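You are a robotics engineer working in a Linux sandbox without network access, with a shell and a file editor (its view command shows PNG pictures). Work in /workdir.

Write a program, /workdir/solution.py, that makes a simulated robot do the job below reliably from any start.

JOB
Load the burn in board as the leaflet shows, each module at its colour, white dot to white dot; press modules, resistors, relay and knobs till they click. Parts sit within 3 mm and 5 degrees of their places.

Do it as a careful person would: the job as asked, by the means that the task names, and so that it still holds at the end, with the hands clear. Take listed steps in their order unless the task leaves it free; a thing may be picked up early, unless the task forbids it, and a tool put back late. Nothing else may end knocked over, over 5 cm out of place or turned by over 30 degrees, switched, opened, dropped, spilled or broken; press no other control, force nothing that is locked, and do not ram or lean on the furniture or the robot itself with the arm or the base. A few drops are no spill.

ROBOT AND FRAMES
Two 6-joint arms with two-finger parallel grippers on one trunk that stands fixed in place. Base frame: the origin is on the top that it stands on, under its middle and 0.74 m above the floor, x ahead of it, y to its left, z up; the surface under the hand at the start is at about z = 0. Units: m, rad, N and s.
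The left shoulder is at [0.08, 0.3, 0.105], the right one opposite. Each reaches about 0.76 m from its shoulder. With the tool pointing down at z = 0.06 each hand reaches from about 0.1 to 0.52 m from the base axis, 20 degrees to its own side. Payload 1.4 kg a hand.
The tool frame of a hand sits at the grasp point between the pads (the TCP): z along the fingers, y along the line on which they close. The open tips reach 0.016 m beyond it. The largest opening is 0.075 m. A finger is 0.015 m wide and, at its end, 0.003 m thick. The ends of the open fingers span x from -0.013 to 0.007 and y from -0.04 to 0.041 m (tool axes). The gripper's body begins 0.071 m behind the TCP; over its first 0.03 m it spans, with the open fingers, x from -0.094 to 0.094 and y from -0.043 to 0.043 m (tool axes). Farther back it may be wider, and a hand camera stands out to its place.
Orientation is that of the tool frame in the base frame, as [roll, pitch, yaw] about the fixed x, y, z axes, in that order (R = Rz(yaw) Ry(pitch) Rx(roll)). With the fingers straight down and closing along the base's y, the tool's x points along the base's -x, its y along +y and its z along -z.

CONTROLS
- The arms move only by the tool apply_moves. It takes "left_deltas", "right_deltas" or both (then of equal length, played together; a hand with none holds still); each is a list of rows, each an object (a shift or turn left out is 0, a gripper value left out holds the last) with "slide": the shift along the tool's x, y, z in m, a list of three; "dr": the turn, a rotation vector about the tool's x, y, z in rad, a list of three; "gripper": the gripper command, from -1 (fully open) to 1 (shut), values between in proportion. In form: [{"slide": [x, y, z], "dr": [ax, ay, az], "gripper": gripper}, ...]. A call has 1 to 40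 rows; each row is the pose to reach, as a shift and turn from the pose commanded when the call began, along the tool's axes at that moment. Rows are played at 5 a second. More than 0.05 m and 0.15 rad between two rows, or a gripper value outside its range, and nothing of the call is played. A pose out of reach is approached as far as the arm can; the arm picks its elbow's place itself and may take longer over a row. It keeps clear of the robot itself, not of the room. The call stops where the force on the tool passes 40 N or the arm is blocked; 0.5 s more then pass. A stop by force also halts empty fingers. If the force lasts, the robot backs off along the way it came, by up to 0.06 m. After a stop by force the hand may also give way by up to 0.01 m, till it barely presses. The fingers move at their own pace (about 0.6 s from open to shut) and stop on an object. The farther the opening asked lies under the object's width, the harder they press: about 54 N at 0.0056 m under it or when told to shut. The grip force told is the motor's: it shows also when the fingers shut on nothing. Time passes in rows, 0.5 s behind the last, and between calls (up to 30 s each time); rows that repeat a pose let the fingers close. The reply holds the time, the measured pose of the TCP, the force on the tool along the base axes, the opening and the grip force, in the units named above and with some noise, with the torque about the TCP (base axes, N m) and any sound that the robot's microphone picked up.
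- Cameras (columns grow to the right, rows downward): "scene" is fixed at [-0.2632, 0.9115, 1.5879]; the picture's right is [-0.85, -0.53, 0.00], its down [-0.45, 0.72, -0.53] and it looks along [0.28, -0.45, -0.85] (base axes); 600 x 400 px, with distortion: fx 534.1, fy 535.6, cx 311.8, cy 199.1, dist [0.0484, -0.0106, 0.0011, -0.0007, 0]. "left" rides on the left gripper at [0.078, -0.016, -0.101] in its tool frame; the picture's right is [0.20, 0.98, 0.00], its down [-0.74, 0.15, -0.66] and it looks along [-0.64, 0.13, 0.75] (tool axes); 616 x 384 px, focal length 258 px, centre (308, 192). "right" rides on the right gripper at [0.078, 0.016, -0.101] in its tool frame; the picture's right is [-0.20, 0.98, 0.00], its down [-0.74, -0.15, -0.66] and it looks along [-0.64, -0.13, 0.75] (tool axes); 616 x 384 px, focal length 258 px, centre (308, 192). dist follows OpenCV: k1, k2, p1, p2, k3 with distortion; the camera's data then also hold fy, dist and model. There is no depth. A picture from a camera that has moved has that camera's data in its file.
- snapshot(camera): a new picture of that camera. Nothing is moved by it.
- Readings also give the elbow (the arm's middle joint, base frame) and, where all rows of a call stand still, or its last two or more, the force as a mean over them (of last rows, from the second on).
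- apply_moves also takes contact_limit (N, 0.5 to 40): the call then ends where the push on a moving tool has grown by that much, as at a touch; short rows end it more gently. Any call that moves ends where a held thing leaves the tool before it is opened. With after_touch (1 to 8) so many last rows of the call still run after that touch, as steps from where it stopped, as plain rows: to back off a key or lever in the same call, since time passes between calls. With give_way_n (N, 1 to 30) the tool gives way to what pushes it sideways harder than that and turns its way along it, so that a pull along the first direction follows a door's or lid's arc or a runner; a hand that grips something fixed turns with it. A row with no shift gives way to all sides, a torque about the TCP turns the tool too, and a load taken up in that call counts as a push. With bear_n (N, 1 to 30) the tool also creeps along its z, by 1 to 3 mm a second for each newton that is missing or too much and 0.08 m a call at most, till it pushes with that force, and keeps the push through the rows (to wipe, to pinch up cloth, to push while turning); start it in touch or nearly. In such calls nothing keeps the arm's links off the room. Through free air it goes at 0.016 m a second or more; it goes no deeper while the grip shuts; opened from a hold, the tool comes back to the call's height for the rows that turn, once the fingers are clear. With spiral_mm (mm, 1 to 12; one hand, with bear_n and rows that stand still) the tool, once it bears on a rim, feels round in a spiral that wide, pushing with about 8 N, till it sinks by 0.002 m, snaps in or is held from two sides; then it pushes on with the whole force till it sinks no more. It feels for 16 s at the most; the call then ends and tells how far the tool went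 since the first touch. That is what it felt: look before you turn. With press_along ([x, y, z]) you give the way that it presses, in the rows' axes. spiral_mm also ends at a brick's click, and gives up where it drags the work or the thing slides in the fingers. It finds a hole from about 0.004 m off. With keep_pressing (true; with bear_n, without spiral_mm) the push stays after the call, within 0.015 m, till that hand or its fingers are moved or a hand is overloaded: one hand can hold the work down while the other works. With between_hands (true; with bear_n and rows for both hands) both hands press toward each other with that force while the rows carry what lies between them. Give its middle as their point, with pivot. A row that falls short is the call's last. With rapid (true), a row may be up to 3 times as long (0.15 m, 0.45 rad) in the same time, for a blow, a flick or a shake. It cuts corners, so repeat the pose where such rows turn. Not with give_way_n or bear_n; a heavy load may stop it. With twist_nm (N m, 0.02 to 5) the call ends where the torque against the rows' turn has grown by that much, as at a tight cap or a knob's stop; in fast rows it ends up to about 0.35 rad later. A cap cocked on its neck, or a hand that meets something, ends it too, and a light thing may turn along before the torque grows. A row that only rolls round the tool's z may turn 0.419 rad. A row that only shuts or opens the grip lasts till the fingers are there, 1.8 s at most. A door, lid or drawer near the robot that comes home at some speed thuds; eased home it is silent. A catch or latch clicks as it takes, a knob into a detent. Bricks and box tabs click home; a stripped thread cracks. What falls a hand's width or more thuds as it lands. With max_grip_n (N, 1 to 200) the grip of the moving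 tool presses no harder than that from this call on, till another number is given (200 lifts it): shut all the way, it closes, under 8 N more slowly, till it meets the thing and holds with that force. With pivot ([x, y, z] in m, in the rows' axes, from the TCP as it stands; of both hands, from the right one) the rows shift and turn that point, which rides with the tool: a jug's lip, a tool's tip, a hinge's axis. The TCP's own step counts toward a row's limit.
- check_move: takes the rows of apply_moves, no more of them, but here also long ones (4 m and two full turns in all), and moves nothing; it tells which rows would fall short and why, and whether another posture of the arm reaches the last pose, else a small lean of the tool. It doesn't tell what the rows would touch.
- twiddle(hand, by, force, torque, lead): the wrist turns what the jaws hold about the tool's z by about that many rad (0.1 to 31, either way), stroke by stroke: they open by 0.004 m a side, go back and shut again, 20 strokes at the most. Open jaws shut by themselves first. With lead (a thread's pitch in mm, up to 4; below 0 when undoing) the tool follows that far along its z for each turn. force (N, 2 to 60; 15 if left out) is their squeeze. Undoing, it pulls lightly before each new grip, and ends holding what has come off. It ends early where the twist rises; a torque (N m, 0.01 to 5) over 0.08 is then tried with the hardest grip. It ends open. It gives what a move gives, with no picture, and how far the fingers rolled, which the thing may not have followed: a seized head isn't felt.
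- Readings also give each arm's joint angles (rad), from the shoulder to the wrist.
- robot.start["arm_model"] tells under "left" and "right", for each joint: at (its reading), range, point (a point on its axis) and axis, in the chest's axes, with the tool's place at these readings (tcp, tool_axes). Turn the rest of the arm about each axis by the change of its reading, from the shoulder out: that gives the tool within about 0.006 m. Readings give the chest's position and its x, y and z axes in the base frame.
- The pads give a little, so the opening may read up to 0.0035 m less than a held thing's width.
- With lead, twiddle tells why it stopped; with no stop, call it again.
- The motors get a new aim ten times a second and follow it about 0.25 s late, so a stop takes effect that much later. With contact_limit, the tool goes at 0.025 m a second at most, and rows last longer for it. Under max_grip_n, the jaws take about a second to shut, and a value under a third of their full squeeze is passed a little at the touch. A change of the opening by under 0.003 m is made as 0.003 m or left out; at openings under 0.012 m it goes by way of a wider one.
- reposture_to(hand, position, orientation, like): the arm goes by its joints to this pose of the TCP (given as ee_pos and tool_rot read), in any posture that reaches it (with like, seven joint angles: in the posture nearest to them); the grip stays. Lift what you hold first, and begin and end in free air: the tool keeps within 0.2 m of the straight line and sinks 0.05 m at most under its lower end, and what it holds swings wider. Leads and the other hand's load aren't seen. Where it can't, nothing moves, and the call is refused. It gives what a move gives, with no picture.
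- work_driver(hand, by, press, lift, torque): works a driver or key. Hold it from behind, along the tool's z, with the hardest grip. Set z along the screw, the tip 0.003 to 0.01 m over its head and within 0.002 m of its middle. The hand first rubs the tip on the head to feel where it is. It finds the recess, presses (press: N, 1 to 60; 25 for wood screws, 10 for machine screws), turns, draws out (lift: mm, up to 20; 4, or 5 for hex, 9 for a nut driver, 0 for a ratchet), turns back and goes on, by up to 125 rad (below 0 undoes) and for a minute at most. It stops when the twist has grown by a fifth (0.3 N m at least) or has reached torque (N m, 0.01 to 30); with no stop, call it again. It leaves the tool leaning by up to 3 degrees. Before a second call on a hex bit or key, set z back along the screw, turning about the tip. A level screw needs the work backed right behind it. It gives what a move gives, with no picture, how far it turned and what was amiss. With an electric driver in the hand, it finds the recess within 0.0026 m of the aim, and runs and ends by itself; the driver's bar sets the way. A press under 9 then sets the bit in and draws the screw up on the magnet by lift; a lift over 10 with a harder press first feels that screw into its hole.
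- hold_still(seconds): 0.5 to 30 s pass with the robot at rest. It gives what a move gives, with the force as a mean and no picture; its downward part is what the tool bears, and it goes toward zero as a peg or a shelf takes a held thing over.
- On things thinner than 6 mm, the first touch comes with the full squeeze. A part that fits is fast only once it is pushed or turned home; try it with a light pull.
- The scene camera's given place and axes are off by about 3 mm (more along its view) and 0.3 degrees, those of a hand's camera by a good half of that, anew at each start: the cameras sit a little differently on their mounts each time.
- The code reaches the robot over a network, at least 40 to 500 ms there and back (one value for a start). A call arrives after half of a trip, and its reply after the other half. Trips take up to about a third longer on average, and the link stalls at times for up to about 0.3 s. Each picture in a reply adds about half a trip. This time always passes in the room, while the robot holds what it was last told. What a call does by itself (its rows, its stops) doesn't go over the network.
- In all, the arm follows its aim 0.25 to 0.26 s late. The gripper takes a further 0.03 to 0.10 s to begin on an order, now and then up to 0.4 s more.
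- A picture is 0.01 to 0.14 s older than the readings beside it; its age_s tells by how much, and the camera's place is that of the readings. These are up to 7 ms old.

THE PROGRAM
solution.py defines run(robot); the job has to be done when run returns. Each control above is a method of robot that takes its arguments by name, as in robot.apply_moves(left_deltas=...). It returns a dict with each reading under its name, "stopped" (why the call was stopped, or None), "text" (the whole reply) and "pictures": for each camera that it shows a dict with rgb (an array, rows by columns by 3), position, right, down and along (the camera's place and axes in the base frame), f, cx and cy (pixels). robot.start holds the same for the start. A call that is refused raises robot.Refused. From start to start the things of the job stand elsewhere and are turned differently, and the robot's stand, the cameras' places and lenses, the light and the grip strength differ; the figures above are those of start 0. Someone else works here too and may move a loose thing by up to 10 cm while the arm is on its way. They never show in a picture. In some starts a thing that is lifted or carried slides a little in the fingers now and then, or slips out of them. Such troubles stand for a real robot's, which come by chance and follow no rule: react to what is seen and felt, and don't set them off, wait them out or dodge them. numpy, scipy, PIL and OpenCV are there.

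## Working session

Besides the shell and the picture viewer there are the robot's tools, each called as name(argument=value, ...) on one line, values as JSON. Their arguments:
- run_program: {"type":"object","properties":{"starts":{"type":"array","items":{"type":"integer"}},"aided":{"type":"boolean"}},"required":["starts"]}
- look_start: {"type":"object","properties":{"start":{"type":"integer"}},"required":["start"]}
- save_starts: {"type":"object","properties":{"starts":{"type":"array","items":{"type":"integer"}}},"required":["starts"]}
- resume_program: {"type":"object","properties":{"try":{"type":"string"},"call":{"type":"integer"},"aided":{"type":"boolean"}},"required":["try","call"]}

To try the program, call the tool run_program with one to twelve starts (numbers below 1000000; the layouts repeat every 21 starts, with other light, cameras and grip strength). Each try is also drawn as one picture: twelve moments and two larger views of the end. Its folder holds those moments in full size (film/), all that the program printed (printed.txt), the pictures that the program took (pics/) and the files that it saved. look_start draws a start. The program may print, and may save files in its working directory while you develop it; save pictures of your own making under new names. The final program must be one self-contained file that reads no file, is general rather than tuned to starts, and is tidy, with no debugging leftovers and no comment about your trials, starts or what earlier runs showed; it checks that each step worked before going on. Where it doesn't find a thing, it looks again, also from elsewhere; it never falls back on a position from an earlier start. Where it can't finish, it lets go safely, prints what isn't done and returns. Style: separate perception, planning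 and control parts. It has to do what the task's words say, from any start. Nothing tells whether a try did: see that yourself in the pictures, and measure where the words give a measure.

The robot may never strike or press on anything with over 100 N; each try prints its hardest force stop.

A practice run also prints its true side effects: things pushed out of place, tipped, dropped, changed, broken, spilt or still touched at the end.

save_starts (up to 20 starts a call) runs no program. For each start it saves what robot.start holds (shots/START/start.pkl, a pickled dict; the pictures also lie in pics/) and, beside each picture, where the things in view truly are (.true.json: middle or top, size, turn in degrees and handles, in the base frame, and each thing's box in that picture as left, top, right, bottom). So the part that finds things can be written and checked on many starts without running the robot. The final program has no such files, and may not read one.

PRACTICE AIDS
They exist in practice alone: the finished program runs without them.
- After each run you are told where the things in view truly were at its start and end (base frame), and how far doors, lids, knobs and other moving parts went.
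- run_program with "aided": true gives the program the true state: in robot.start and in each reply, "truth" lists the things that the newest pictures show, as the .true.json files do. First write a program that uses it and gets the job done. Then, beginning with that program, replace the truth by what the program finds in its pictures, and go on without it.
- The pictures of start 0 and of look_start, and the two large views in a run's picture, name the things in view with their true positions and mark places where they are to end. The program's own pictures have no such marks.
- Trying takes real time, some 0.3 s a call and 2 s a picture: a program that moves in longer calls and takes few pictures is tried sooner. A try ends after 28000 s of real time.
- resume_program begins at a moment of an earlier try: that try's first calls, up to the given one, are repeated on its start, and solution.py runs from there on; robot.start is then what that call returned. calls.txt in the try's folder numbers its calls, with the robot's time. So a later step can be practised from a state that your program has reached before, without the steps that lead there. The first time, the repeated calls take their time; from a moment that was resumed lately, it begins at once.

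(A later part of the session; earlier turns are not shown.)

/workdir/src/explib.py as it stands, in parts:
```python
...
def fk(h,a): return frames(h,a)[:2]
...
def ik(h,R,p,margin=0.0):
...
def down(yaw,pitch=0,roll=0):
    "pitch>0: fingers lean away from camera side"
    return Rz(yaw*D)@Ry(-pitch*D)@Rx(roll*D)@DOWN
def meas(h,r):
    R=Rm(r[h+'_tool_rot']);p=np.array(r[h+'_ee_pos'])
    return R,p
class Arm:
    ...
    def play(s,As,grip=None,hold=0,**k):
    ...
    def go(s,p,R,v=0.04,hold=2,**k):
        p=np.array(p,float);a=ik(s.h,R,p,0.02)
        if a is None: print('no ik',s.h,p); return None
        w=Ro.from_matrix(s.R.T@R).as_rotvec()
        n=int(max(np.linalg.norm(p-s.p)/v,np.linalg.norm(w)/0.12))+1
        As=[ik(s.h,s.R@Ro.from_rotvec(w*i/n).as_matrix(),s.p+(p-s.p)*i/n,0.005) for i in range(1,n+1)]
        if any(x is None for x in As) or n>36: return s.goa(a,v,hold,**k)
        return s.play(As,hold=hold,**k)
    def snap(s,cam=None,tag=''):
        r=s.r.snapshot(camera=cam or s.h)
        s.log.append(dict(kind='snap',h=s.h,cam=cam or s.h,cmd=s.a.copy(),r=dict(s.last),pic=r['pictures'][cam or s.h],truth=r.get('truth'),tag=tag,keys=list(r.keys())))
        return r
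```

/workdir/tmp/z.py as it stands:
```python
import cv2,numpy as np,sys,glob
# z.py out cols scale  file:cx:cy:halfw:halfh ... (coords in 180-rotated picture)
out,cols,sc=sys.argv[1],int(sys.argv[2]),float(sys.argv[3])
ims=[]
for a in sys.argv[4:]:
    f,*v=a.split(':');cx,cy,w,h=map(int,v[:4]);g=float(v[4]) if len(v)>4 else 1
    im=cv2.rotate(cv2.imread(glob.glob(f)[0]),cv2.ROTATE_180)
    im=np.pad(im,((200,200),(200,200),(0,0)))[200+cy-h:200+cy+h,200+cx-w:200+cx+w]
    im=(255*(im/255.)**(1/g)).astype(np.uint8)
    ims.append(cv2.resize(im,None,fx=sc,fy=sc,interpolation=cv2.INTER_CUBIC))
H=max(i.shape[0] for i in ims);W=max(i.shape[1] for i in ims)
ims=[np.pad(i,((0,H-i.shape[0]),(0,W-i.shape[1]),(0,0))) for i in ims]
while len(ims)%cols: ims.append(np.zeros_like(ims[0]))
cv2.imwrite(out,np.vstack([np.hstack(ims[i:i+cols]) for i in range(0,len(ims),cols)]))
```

View /workdir/tmp/a.png

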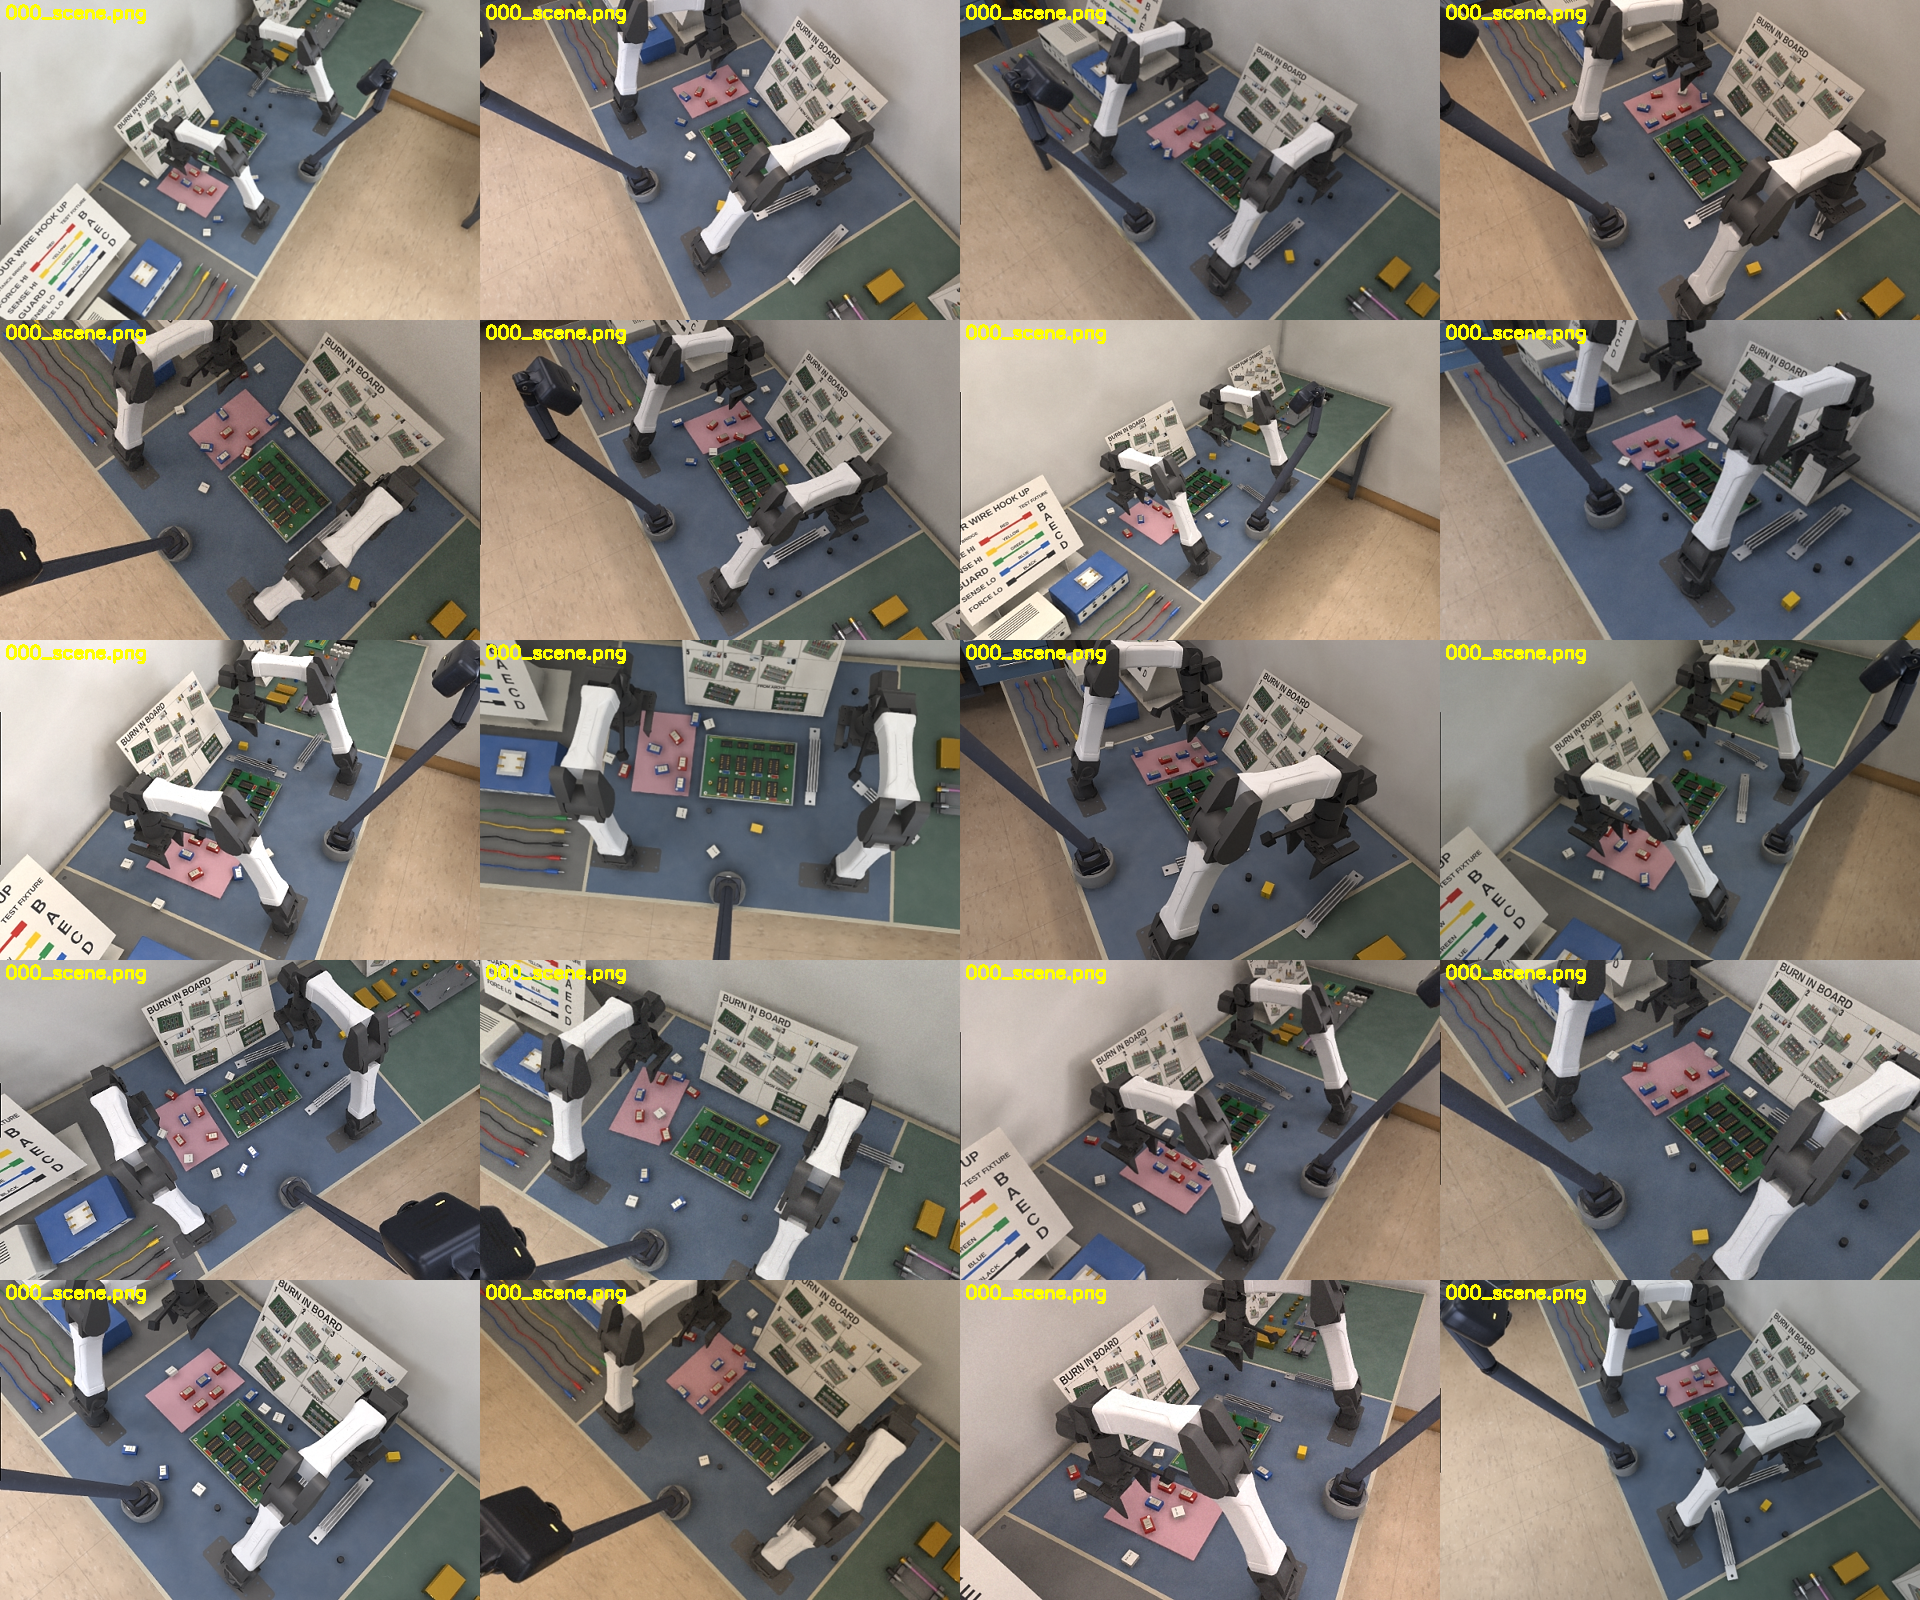

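```bash
cd /workdir; cat > src/exp3.py <<'E'
def run(robot):
    log=[]
    A=Arm(robot,'right',log)
    A.go([.25,-.16,.08],down(20,10),hold=3)
    a0=A.a.copy()
    def tag(t): log[-1]['tag']=t
    sg=np.array([1,1,-1,1,1,1])
    for k in list(range(1,31))+list(range(29,-11,-1))+list(range(-9,21)):
        A.play([a0+sg*k*.0022]);tag('step')
    W=np.array([6,21,16,12,12,10])*1e-3
    rng=np.random.default_rng(0)
    for rep in (1,2):
      for t in range(6):
        a=a0+rng.uniform(-.02,.02,6)
        As=[]
        for i,amp in enumerate(np.linspace(1.4,.4,12)): As+=[a+W*amp*(-1)**i*sg]*rep
        A.play(As+[a],hold=1);tag('dither%d'%rep)
    for pitch in (0,):
        A.go([.2,-.15,.05],down(30,pitch),hold=5,grip=1)
        for z in np.arange(.03,-.03,-.002):
            r=A.go([.2,-.15,z],down(30,pitch),hold=2);tag('press')
            if r['stopped'] or r['right_mean force'][2]>28 or r['right_mean force'][2]<-28: break
        A.snap(tag='press')
        for z in np.arange(z,.03,.004):
            r=A.go([.2,-.15,z],down(30,pitch),hold=2);tag('release')
    A.go([.2,-.15,.1],down(30,0))
    pickle.dump(log,open('log.pkl','wb'))
E
cat src/explib.py src/exp3.py > solution.py
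```

```text
(no output)
```

run_program(starts=[0], aided=true)

```text
start 0: the program ran to its end; ended at 192 s after 153 calls; force stops 0; side effects: none; picture: runs/006_start0/film.png
truly, at the start (base frame, m): heat sink middle [0.271, -0.348, 0.011], turned -157.0 degrees; heat sink middle [0.442, -0.337, 0.011], turned -89.0 degrees; red hybrid module middle [0.348, 0.325, 0.015], turned -90.0 degrees; blue hybrid module middle [0.184, 0.153, 0.009], turned 128.0 degrees; blue hybrid module middle [0.411, 0.325, 0.015], turned 90.0 degrees; red hybrid module middle [0.411, 0.267, 0.015], turned -90.0 degrees; blue hybrid module middle [0.49, 0.243, 0.015], turned 8.0 degrees; red hybrid module middle [0.474, 0.325, 0.015], turned 90.0 degrees; blue hybrid module middle [0.208, 0.387, 0.009], turned -56.0 degrees; red hybrid module middle [0.3, 0.299, 0.015], turned 176.0 degrees; load resistor middle [0.561, 0.415, 0.006], turned -4.0 degrees; load resistor middle [0.361, 0.424, 0.009], turned 107.0 degrees; load resistor middle [0.212, 0.458, 0.006], turned 32.0 degrees; load resistor middle [0.382, 0.228, 0.01], turned -159.0 degrees; push knob middle [0.324, -0.217, 0.009], turned 124.0 degrees; push knob middle [0.338, -0.122, 0.009], turned 104.0 degrees
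truly, at the end (base frame, m): heat sink middle [0.271, -0.348, 0.011], turned -157.0 degrees; heat sink middle [0.442, -0.337, 0.011], turned -89.0 degrees; red hybrid module middle [0.348, 0.325, 0.015], turned -90.0 degrees; blue hybrid module middle [0.184, 0.153, 0.009], turned 128.0 degrees; blue hybrid module middle [0.411, 0.325, 0.015], turned 90.0 degrees; red hybrid module middle [0.411, 0.267, 0.015], turned -90.0 degrees; blue hybrid module middle [0.49, 0.243, 0.015], turned 8.0 degrees; red hybrid module middle [0.474, 0.325, 0.015], turned 90.0 degrees; blue hybrid module middle [0.208, 0.387, 0.009], turned -56.0 degrees; red hybrid module middle [0.3, 0.299, 0.015], turned 176.0 degrees; load resistor middle [0.561, 0.415, 0.006], turned -4.0 degrees; load resistor middle [0.361, 0.424, 0.009], turned 107.0 degrees; load resistor middle [0.212, 0.458, 0.006], turned 32.0 degrees; load resistor middle [0.382, 0.228, 0.01], turned -159.0 degrees; push knob middle [0.324, -0.217, 0.009], turned 124.0 degrees; push knob middle [0.338, -0.122, 0.009], turned 104.0 degrees
```

```bash
cd /workdir; python -c "import matplotlib" ; cat > tmp/e3.py <<'E'
import sys; sys.path.insert(0,'src')
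from explib import *
np.set_printoptions(precision=1,suppress=True,linewidth=200)
log=pickle.load(open('runs/006_start0/log.pkl','rb'))
prev=None
for i,e in enumerate(log):
    if e['kind']=='snap': continue
    h=e['h'];a=ik(h,*meas(h,e['r']),-.1);t=e.get('tag','')
    if t=='step' and i%2==0: print(t,'err',(a-e['cmd'])*1e3,'da',(a-prev)*1e3)
    if t.startswith('dith'): print(t,'err',(a-e['cmd'])*1e3,'perr',(meas(h,e['r'])[1]-fk(h,e['cmd'])[1])*1e3)
    if t in('press','release'): print(t,'zc %.0f'%(fk(h,e['cmd'])[1][2]*1e3),meas(h,e['r'])[1]*1e3,'err',(a-e['cmd'])*1e3,np.array(e['r']['right_mean force']),e['r']['right_torque'])
    if t!='step' or i%2==0: prev=a
E
python tmp/e3.py
```

```text
step err [-8.9  9.3 -7.5  8.7 10.8  7.4] da [ 1.8  1.9 -1.2  1.3  0.5  0.2]
step err [-7.2  5.4 -4.   4.9  5.3  1.8] da [ 6.1  0.5 -0.9  0.7 -1.1 -1.1]
step err [-10.4   0.9   1.3  -0.8   2.9  -1.7] da [ 1.2 -0.1  0.9 -1.4  2.1  0.8]
step err [-5.7 -3.1  4.6 -4.4 -1.5 -6.3] da [ 9.2  0.4 -1.1  0.8 -0.  -0.2]
step err [ -4.6  -7.4  10.1 -10.1  -5.7  -9.2] da [ 5.5  0.1  1.1 -1.3  0.2  1.5]
step err [ -5.6 -11.6  13.5 -14.3  -7.9 -12. ] da [ 3.4  0.2 -1.   0.2  2.2  1.6]
step err [ -4.6 -11.   17.1 -10.9 -10.   -8.3] da [ 5.3  4.9 -0.9  7.8  2.3  8.1]
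step err [ -3.1 -12.1  20.2 -13.  -15.5 -13.7] da [ 5.9  3.3 -1.2  2.3 -1.1 -1. ]
step err [ -7.3 -10.9  21.6 -13.9 -10.9  -9.7] da [ 0.2  5.6 -3.   3.5  8.9  8.5]
step err [ -7.1  -8.5  19.4 -12.8 -13.   -7. ] da [ 4.7  6.7 -6.6  5.6  2.4  7.1]
step err [ -5.4  -9.8  21.7 -15.4 -11.5 -10.5] da [ 6.   3.1 -2.1  1.7  5.9  0.9]
step err [ -3.5 -14.5  22.9 -13.9 -12.9 -12.3] da [ 6.3 -0.2 -3.2  5.9  3.   2.6]
step err [ -5.  -14.2  20.2 -14.5  -9.2 -11.7] da [ 2.9  4.6 -7.1  3.8  8.1  5. ]
step err [ -6.5 -18.   23.8 -14.9 -12.  -10.2] da [ 2.9  0.7 -0.7  4.   1.6  6. ]
step err [ -0.8 -21.1  23.3 -12.7 -15.6 -13.8] da [10.1  1.2 -4.9  6.7  0.7  0.8]
step err [ -0.2 -14.9  17.7  -7.6  -9.  -11.6] da [ 0.6  6.2 -5.5  5.1  6.6  2.2]
step err [  3.3 -10.4  12.7  -3.7  -4.8  -7.2] da [-0.9  0.2 -0.6 -0.5 -0.2 -0. ]
step err [ 5.8 -7.1  9.2  0.4 -2.6 -2.9] da [-1.9 -1.1  0.9 -0.3 -2.2 -0.1]
step err [ 6.6 -2.   3.8  5.1  1.8  1.1] da [-3.6  0.7 -1.   0.4 -0.  -0.4]
step err [9.  1.3 0.3 8.7 6.  5.5] da [-2.  -1.1  0.9 -0.8 -0.2  0. ]
step err [14.4  6.3 -5.2 12.1  7.5  6. ] da [ 1.   0.6 -1.1 -1.  -2.8 -3.9]
step err [ 9.7 10.2 -9.4 13.8 10.7  5.5] da [-9.  -0.5  0.2 -2.7 -1.2 -4.8]
step err [ 10.4  13.8 -10.8   7.2  12.5   5. ] da [ -3.8  -0.8   3.  -11.   -2.6  -4.9]
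step err [ 10.7  14.2 -11.8  10.1   8.4   3.6] da [-4.  -4.   3.3 -1.6 -8.5 -5.8]
step err [  8.5  13.4 -12.1  10.7  11.3   5.8] da [-6.6 -5.2  4.1 -3.7 -1.5 -2.2]
step err [  9.5  15.2 -10.1   9.2   7.1   3.7] da [-3.4 -2.6  6.5 -6.  -8.6 -6.5]
step err [ 11.   19.6 -13.8  11.5  12.4   9.1] da [-3.   0.1  0.7 -2.   0.9  1. ]
step err [  6.6  21.5 -15.5  14.3  14.7   9.4] da [-8.8 -2.6  2.6 -1.7 -2.  -4.1]
step err [ 8.2 10.8 -6.5  8.1 10.4 11.1] da [ -2.8 -15.1  13.4 -10.6  -8.7  -2.7]
step err [  7.9  15.2 -10.7   9.4  13.4  11.3] da [-4.7  0.1  0.3 -3.1 -1.4 -4.1]
step err [  5.8  15.9 -11.9  10.5  16.3  12.4] da [-6.5 -3.7  3.2 -3.3 -1.5 -3.4]
step err [  8.7  18.7 -16.2  15.4  13.1  10.5] da [-1.6 -1.6  0.   0.4 -7.6 -6.3]
step err [  2.4  18.5 -17.4  15.3  16.4  11.9] da [-10.7  -4.7   3.2  -4.5  -1.1  -3. ]
step err [  5.5  18.6 -16.2  13.7  11.4  12.8] da [-1.3 -4.3  5.6 -6.  -9.4 -3.5]
step err [  0.7  20.6 -19.4  17.9  16.6  12.5] da [-9.2 -2.3  1.2 -0.2  0.9 -4.7]
step err [  0.5  18.3 -15.8  13.9   8.1   9.9] da [-0.2 -2.4  3.6 -4.  -8.6 -2.7]
step err [ -2.8  13.6 -10.4   8.2   5.6   5.4] da [ 1.1 -0.2  1.  -1.3  1.9 -0.1]
step err [-5.7  7.6 -4.5  2.9  1.3  3.6] da [ 1.4 -1.7  1.5 -0.9  0.2  2.6]
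step err [-8.   3.3  0.6 -2.3 -3.1 -0.9] da [ 2.1  0.1  0.7 -0.8 -0.  -0.1]
step err [-8.1 -0.7  3.4 -5.8 -6.6 -5.6] da [ 4.3  0.4 -1.6  0.9  0.9 -0.3]
step err [ -8.2  -3.    6.8  -9.5 -10.1  -8.4] da [ 4.3  2.1 -1.   0.7  0.8  1.6]
step err [ -5.1  -8.4  11.2 -13.  -14.3 -11.3] da [ 7.5 -0.9  0.   0.8  0.3  1.5]
step err [ -4.8 -10.4  14.5  -9.5 -10.7  -8.9] da [ 4.7  2.4 -1.1  7.9  8.   6.8]
step err [ -8.  -11.2  16.4  -8.6 -11.5  -9.9] da [ 1.3  3.6 -2.6  5.3  3.5  3.4]
step err [ -5.4 -11.5  20.  -13.3 -15.9 -11.4] da [ 7.   4.1 -0.8 -0.3  0.1  2.9]
step err [ -8.7  -9.   19.8 -15.2 -10.8 -11.2] da [ 1.1  6.9 -4.6  2.5  9.5  4.6]
step err [ -6.3  -9.9  16.8 -12.  -13.5 -10.6] da [ 6.7  3.6 -7.5  7.6  1.8  5.1]
step err [ -9.3  -8.4  18.7 -13.4 -10.   -7.7] da [ 1.4  5.8 -2.4  2.9  7.9  7.3]
step err [ -5.  -11.6  20.1 -12.2 -13.4 -11.9] da [ 8.7  1.3 -3.   5.6  1.   0.1]
step err [ -2.7 -11.   19.5 -11.7 -16.2 -13.3] da [ 6.8  5.  -5.   4.9  1.6  3.1]
dither1 err [10.6 -0.6 -4.7  7.9  4.5 -3.1] perr [-2.6  2.4  1.3]
dither1 err [ 6.1 -7.4 -2.8 -9.2  4.7 -0.2] perr [1.3 3.7 2.2]
dither1 err [ 1.9  8.  -3.2  5.2  2.2 -7.7] perr [-1.1  0.6 -0.9]
dither1 err [ 6.6 -3.4 13.2  5.7  5.7 -4. ] perr [-5.7 -0.7 -2.6]
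dither1 err [ 2.1  1.9 -7.9 -4.6  6.2 -5.2] perr [1.8 3.4 1.5]
dither1 err [-0.9  1.6 17.4  4.   7.1 -0. ] perr [-5.4 -2.7 -4.6]
dither2 err [ 2.6 -2.8  4.8  0.7 -0.  -4.6] perr [-1.6 -0.2 -0.5]
dither2 err [ 1.6 -0.3  6.6 -1.7  1.  -2.3] perr [-1.5 -0.3 -1.6]
dither2 err [ 6.7  1.6  4.9 -2.6 -4.6 -4.5] perr [-1.3  0.3 -1.6]
dither2 err [-0.8 -2.9  9.6 -3.3  0.6  1.1] perr [-1.5 -1.2 -1.8]
dither2 err [-0.4 -0.6  5.7  1.   0.3 -0.4] perr [-1.5 -1.1 -1.3]
dither2 err [ 1.1 -0.3  3.8 -0.1  1.1 -2.9] perr [-1.2 -0.1 -0.9]
press zc 30 [ 203.5 -149.8   35.8] err [ -3.3  -8.8 -18.4  17.7 -11.3  -6.7] [ 0.1 -0.3  1.4] [-0.03, 0.0, 0.01]
press zc 28 [ 204.  -149.2   34. ] err [ -2.1 -11.2 -17.9  14.8 -12.6  -7.8] [ 0.2 -0.1  1.6] [-0.06, -0.03, -0.01]
press zc 26 [ 203.8 -149.2   31.1] err [ -1.8  -9.6 -15.5  11.7 -12.3  -8.2] [ 0.4 -0.3  1.8] [-0.01, 0.05, -0.03]
press zc 24 [ 203.  -149.8   29.9] err [ -1.3 -12.9 -15.4  16.9 -11.8  -6.7] [ 0.7 -0.4  1.4] [-0.04, -0.01, -0.04]
press zc 22 [ 202.9 -150.    27.3] err [ -1.2 -14.9 -11.3  12.8 -12.3  -6.8] [ 0.2 -0.2  1.8] [-0.07, 0.01, -0.05]
press zc 20 [ 202.8 -150.1   24.5] err [ -1.2 -14.3  -8.4   9.3 -12.3  -6.7] [ 0.1 -0.3  1.7] [-0.05, 0.01, -0.03]
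press zc 18 [ 203.2 -149.3   22.6] err [ -0.  -11.4 -11.7   9.8 -12.3  -7.9] [ 0.4 -0.1  1.6] [-0.05, 0.0, -0.03]
press zc 16 [ 203.  -149.4   20.4] err [  0.2 -12.1 -10.3   9.  -12.3  -8.2] [ 0.4 -0.3  1.4] [-0.05, 0.0, -0.02]
press zc 14 [ 203.6 -149.1   19.5] err [ -0.6 -11.8 -15.4  13.9 -12.3  -7.4] [ 0.1 -0.2  1.9] [-0.06, 0.0, -0.03]
press zc 12 [ 203.5 -149.    17.3] err [ -0.  -11.7 -14.7  13.  -12.3  -8. ] [0.4 0.3 1.8] [-0.04, 0.0, -0.02]
press zc 10 [ 203.6 -148.9   17. ] err [ -0.  -14.6 -19.4  20.6 -12.3  -8. ] [ 0.6 -0.7  4.7] [0.0, 0.01, -0.04]
press zc 8 [ 203.6 -148.9   16.8] err [ -0.  -18.2 -23.7  28.6 -12.3  -8. ] [ 1.  -0.9  7.3] [0.0, 0.0, -0.04]
press zc 6 [ 203.4 -149.1   16.6] err [ -0.  -23.  -27.   36.7 -12.3  -8. ] [0.4 0.2 9.7] [-0.05, -0.04, -0.03]
press zc 4 [ 203.2 -149.    16.6] err [  1.  -27.5 -31.5  45.6 -12.3  -8. ] [ 1.1 -0.1 11.2] [0.0, -0.04, -0.05]
press zc 2 [ 203.2 -148.9   16.5] err [  1.3 -31.3 -36.2  54.2 -12.3  -8.3] [ 1.4 -0.3 12.6] [-0.03, 0.01, -0.04]
press zc -0 [ 203.3 -149.1   16.3] err [  0.4 -35.5 -40.1  62.2 -12.3  -7.4] [ 0.9  0.3 14.5] [-0.01, -0.06, -0.07]
press zc -2 [ 203.3 -149.2   16.2] err [  0.1 -40.  -44.1  70.8 -12.3  -7.1] [ 1.   0.5 16.8] [-0.03, -0.07, -0.04]
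press zc -4 [ 203.6 -149.4   16. ] err [ -2.6 -44.3 -48.   78.4 -10.3  -4.4] [ 0.5 -0.2 18.4] [-0.03, -0.06, -0.04]
press zc -6 [ 203.7 -149.4   15.9] err [ -2.9 -48.4 -52.5  87.1 -10.3  -4.1] [ 0.5  0.2 20.2] [-0.02, -0.08, -0.05]
press zc -8 [ 203.4 -149.1   15.8] err [ -0.8 -52.9 -56.7  95.7 -10.3  -4.2] [ 0.5 -0.5 22.2] [-0.04, -0.1, 0.0]
press zc -10 [ 203.5 -149.3   15.6] err [ -1.7 -57.5 -60.3 103.9 -10.3  -3.3] [ 0.4 -0.2 24.4] [-0.07, -0.12, -0.07]
press zc -12 [ 202.5 -149.6   15.3] err [  1.5 -62.8 -62.4 113.7 -11.8  -4.5] [ 0.9 -0.6 26. ] [-0.04, -0.05, -0.04]
press zc -14 [ 201.9 -150.1   14.5] err [  0.9 -64.3 -65.6 123.3 -10.5  -3.9] [ 0.8 -0.6 27.5] [-0.04, -0.11, -0.06]
press zc -16 [ 201.2 -150.7   13.3] err [  1.6 -66.2 -66.8 130.7 -11.5  -5.7] [ 1.1 -0.4 28.8] [-0.02, -0.11, -0.04]
release zc -16 [ 201.2 -150.7   13.3] err [  1.6 -66.2 -66.8 130.7 -11.5  -5.7] [ 1.  -0.3 29.4] [0.02, -0.14, -0.02]
release zc -12 [ 202.7 -149.4   15.2] err [  0.9 -61.8 -63.  113.1 -10.8  -3.9] [ 0.4 -0.6 27.6] [-0.01, -0.18, -0.07]
release zc -8 [ 203.4 -149.3   15.8] err [ -0.4 -53.1 -56.5  95.9 -11.3  -2.5] [ 0.8  0.1 24. ] [-0.02, -0.15, -0.05]
release zc -4 [ 203.5 -149.4   16. ] err [ -1.  -44.2 -48.1  78.7 -11.3  -2. ] [ 0.1 -0.2 20.8] [-0.05, -0.12, -0.02]
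release zc -0 [ 203.4 -149.2   16.2] err [  0.  -35.4 -39.8  61.5 -11.3  -2. ] [ 0.5 -1.1 17.9] [-0.01, -0.15, -0.03]
release zc 4 [ 203.7 -149.4   16.5] err [ -1.6 -27.1 -31.4  44.9 -11.3  -1.4] [ 0.1 -0.6 14. ] [0.0, -0.12, -0.05]
release zc 8 [ 203.6 -149.2   16.8] err [ -0.5 -19.1 -22.9  28.3 -11.3  -1.4] [ 0.5 -0.8  9.8] [0.0, -0.09, -0.05]
release zc 12 [ 203.7 -149.5   17. ] err [ -1.9 -12.  -13.1  11.4 -11.3  -1.1] [ 0.1 -0.6  6.6] [0.08, -0.08, -0.05]
release zc 16 [ 203.4 -149.6   17.5] err [ -1.6  -4.4  -4.8  -2.5 -10.8  -1.4] [ 0.7 -0.2  3.2] [0.01, -0.09, -0.03]
release zc 20 [ 201.9 -150.4   17.9] err [ -0.1   3.1   4.9 -12.6 -10.   -1.9] [ 0.1 -0.5 -0.4] [-0.02, -0.04, 0.0]
release zc 24 [ 198.1 -154.5   19.2] err [ -0.6  10.4  14.   -5.1 -11.2  -1.4] [-0.3 -0.6 -1.8] [0.0, -0.04, 0.01]
release zc 28 [ 197.9 -154.3   21. ] err [  0.4  14.8  19.3 -13.8 -11.   -2.4] [ 0.2 -0.5 -1.9] [-0.04, -0.08, 0.02]Traceback (most recent call last):
  File "<string>", line 1, in <module>
    import matplotlib
ModuleNotFoundError: No module named 'matplotlib'
```

```bash
cd /workdir
python tmp/z.py tmp/a.png 2 4 'runs/005_start9/x/000*':310:150:120:110:1.6 'runs/005_start9/x/005*':310:150:120:110:1.6 'runs/005_start9/x/002*':310:150:120:110:1.6 'runs/005_start9/x/004*':310:150:120:110:1.6; cat tmp/a.py; cat tmp/board2.py
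```

```text
import sys; sys.path.insert(0,'src')
from dev import *
from scipy.optimize import least_squares
S=snaps('005_start9')
def mount(e):
    R,t=campose(e['pic']);Rt,pt=meas(e['h'],e['r']);return Rt.T@R,Rt.T@(t-pt)
for e in S[:10:3]: print(*mount(e))
R,t=mount(S[0])
z=lambda p:np.array([(p[0]+.5)/2.5+60,(p[1]+.5)/2.5+120])
op=[.075,.0379,0]
for s,n,pts in [(-1,'tip',[(440,44),(532,60),(626,78)]),(-1,'knee',[(374,118),(484,134),(597,153)]),(-1,'A',[(115,304),(281,324),(451,342)]),(-1,'knuckle',[(75,361),(256,381)]),(-1,'intop',[(268,380),(434,402)]),(-1,'padtop',[(305,325),(458,341)]),
  (1,'tip',[(804,109),(723,95),(633,79)]),(1,'tipback',[(781,146),(703,132)]),(1,'knee',[(866,196),(775,180),(668,166)]),(1,'A',[(1036,381),(922,366),(796,355)]),(1,'corner',[(1114,525),(983,517),(831,506)]),(1,'padtop',[(931,397),(806,382)]),(1,'slider',[(662,468),(500,452),(322,436)])]:
    f=lambda x:np.concatenate([proj(R,t,x+[0,s*o/2,0])-z(p) for o,p in zip(op,pts)])
    r=least_squares(f,np.zeros(3));print(s,n,r.x*1e3,np.abs(r.fun).max())
import sys; sys.path.insert(0,'/workdir/tmp')
from board0 import *
import os
obs=[o for o in pickle.load(open('tmp/b1.pkl','rb')) if o[3]>.58]
SS={r:snaps(r) for r in set(o[0] for o in obs)}
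V=[mkview(SS[o[0]][o[1]]) for o in obs];Ts=[o[2] for o in obs]
P=dict(P0)
P.update(pickle.load(open('tmp/b2.pkl','rb'))[0]);P.update(rd=18.8,yr=72,pinr=3,hexr=5.5,hexh=21,mb=-12,tipr=2,sh=9,rh=9,qh=9,qd=28.8,qw=28.8,ry=72,hexa=0)
names=[n for n in P if n not in('pitch',)]
for it,reach in enumerate([2,2,2,2,1.5,1.5,1.5,1.5]):
    B=build(P);base=build(P,False).edges[:,:3]
    dP=np.stack([(build({**P,n:P[n]+.01},False).edges[:,:3]-base)/.01 for n in names],-1)
    B.edges[:,16]=B.edges[:,16]+np.arange(len(base))*100
    H=np.eye(len(names))*.05;g=np.zeros(len(names));res={};qs=[]
    for k,v in enumerate(V):
        f=fit_edges(v,B,Ts[k],spread(.02,.02,.02,.2,.2,.2),reaches=(2,1.5));Ts[k]=T=f.pose;qs.append(f.quality)
        e=visible_edges(v,B,T);idx=(e[:,16]//100).astype(int);tag=(e[:,16]%100).astype(int)
        found,n,st=measure_edges(v,e,T,reach)
        fine=np.isin(tag,(1,6,8))
        f2,_,s2=measure_edges(v,e,T,1.5);found[fine]=f2[fine];st[fine]=s2[fine]
        miss=((found-v.pixels(apply(T,e[:,:3])))*n).sum(1)
        w=ramp(st,3,14)/(1+(miss/(.35*reach))**2)**2
        J=edge_jacobian(v,e[:,:3],n,T);Jp=np.einsum('ni,nik->nk',J[:,:3],dP[idx])
        A=np.linalg.inv(J.T@(J*w[:,None]));C=Jp.T@(J*w[:,None])
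        H+=Jp.T@(Jp*w[:,None])-C@A@C.T;g+=Jp.T@(w*miss)-C@A@J.T@(w*miss)
        for t in set(tag): res.setdefault(t,[]).append(np.c_[miss,st][tag==t])
    d=np.linalg.solve(H,g)
    for n,x in zip(names,d): P[n]+=x*1.3
print(np.mean(qs))
print({n:round(float(x),2) for n,x in P.items()})
for t,r in sorted(res.items()):
    r=np.vstack(r);print(t,len(r),'medabs %.2f strength %.0f'%(np.median(abs(r[:,0])),np.median(r[:,1])),end='; ')
pickle.dump((P,[(o[0],o[1],T) for o,T in zip(obs,Ts)]),open('tmp/b2.pkl','wb'))
B=build(P)
ims=[]
for pt in ((.108,.016,.02),(.108,-.052,.02),(.072,.072,.005),(.114,.072,.005)):
    c=[(apply(T,pt)[2],k) for k,(v,T) in enumerate(zip(V,Ts)) if v.open_to(apply(T,np.array([pt])),35)[0]]
    for _,k in sorted(c)[:3]: ims.append(draw(V[k],[(B,Ts[k])],6,(*V[k].pixels(apply(Ts[k],pt)),35,35),1.8))
tile(ims,4,'tmp/a.png')
```

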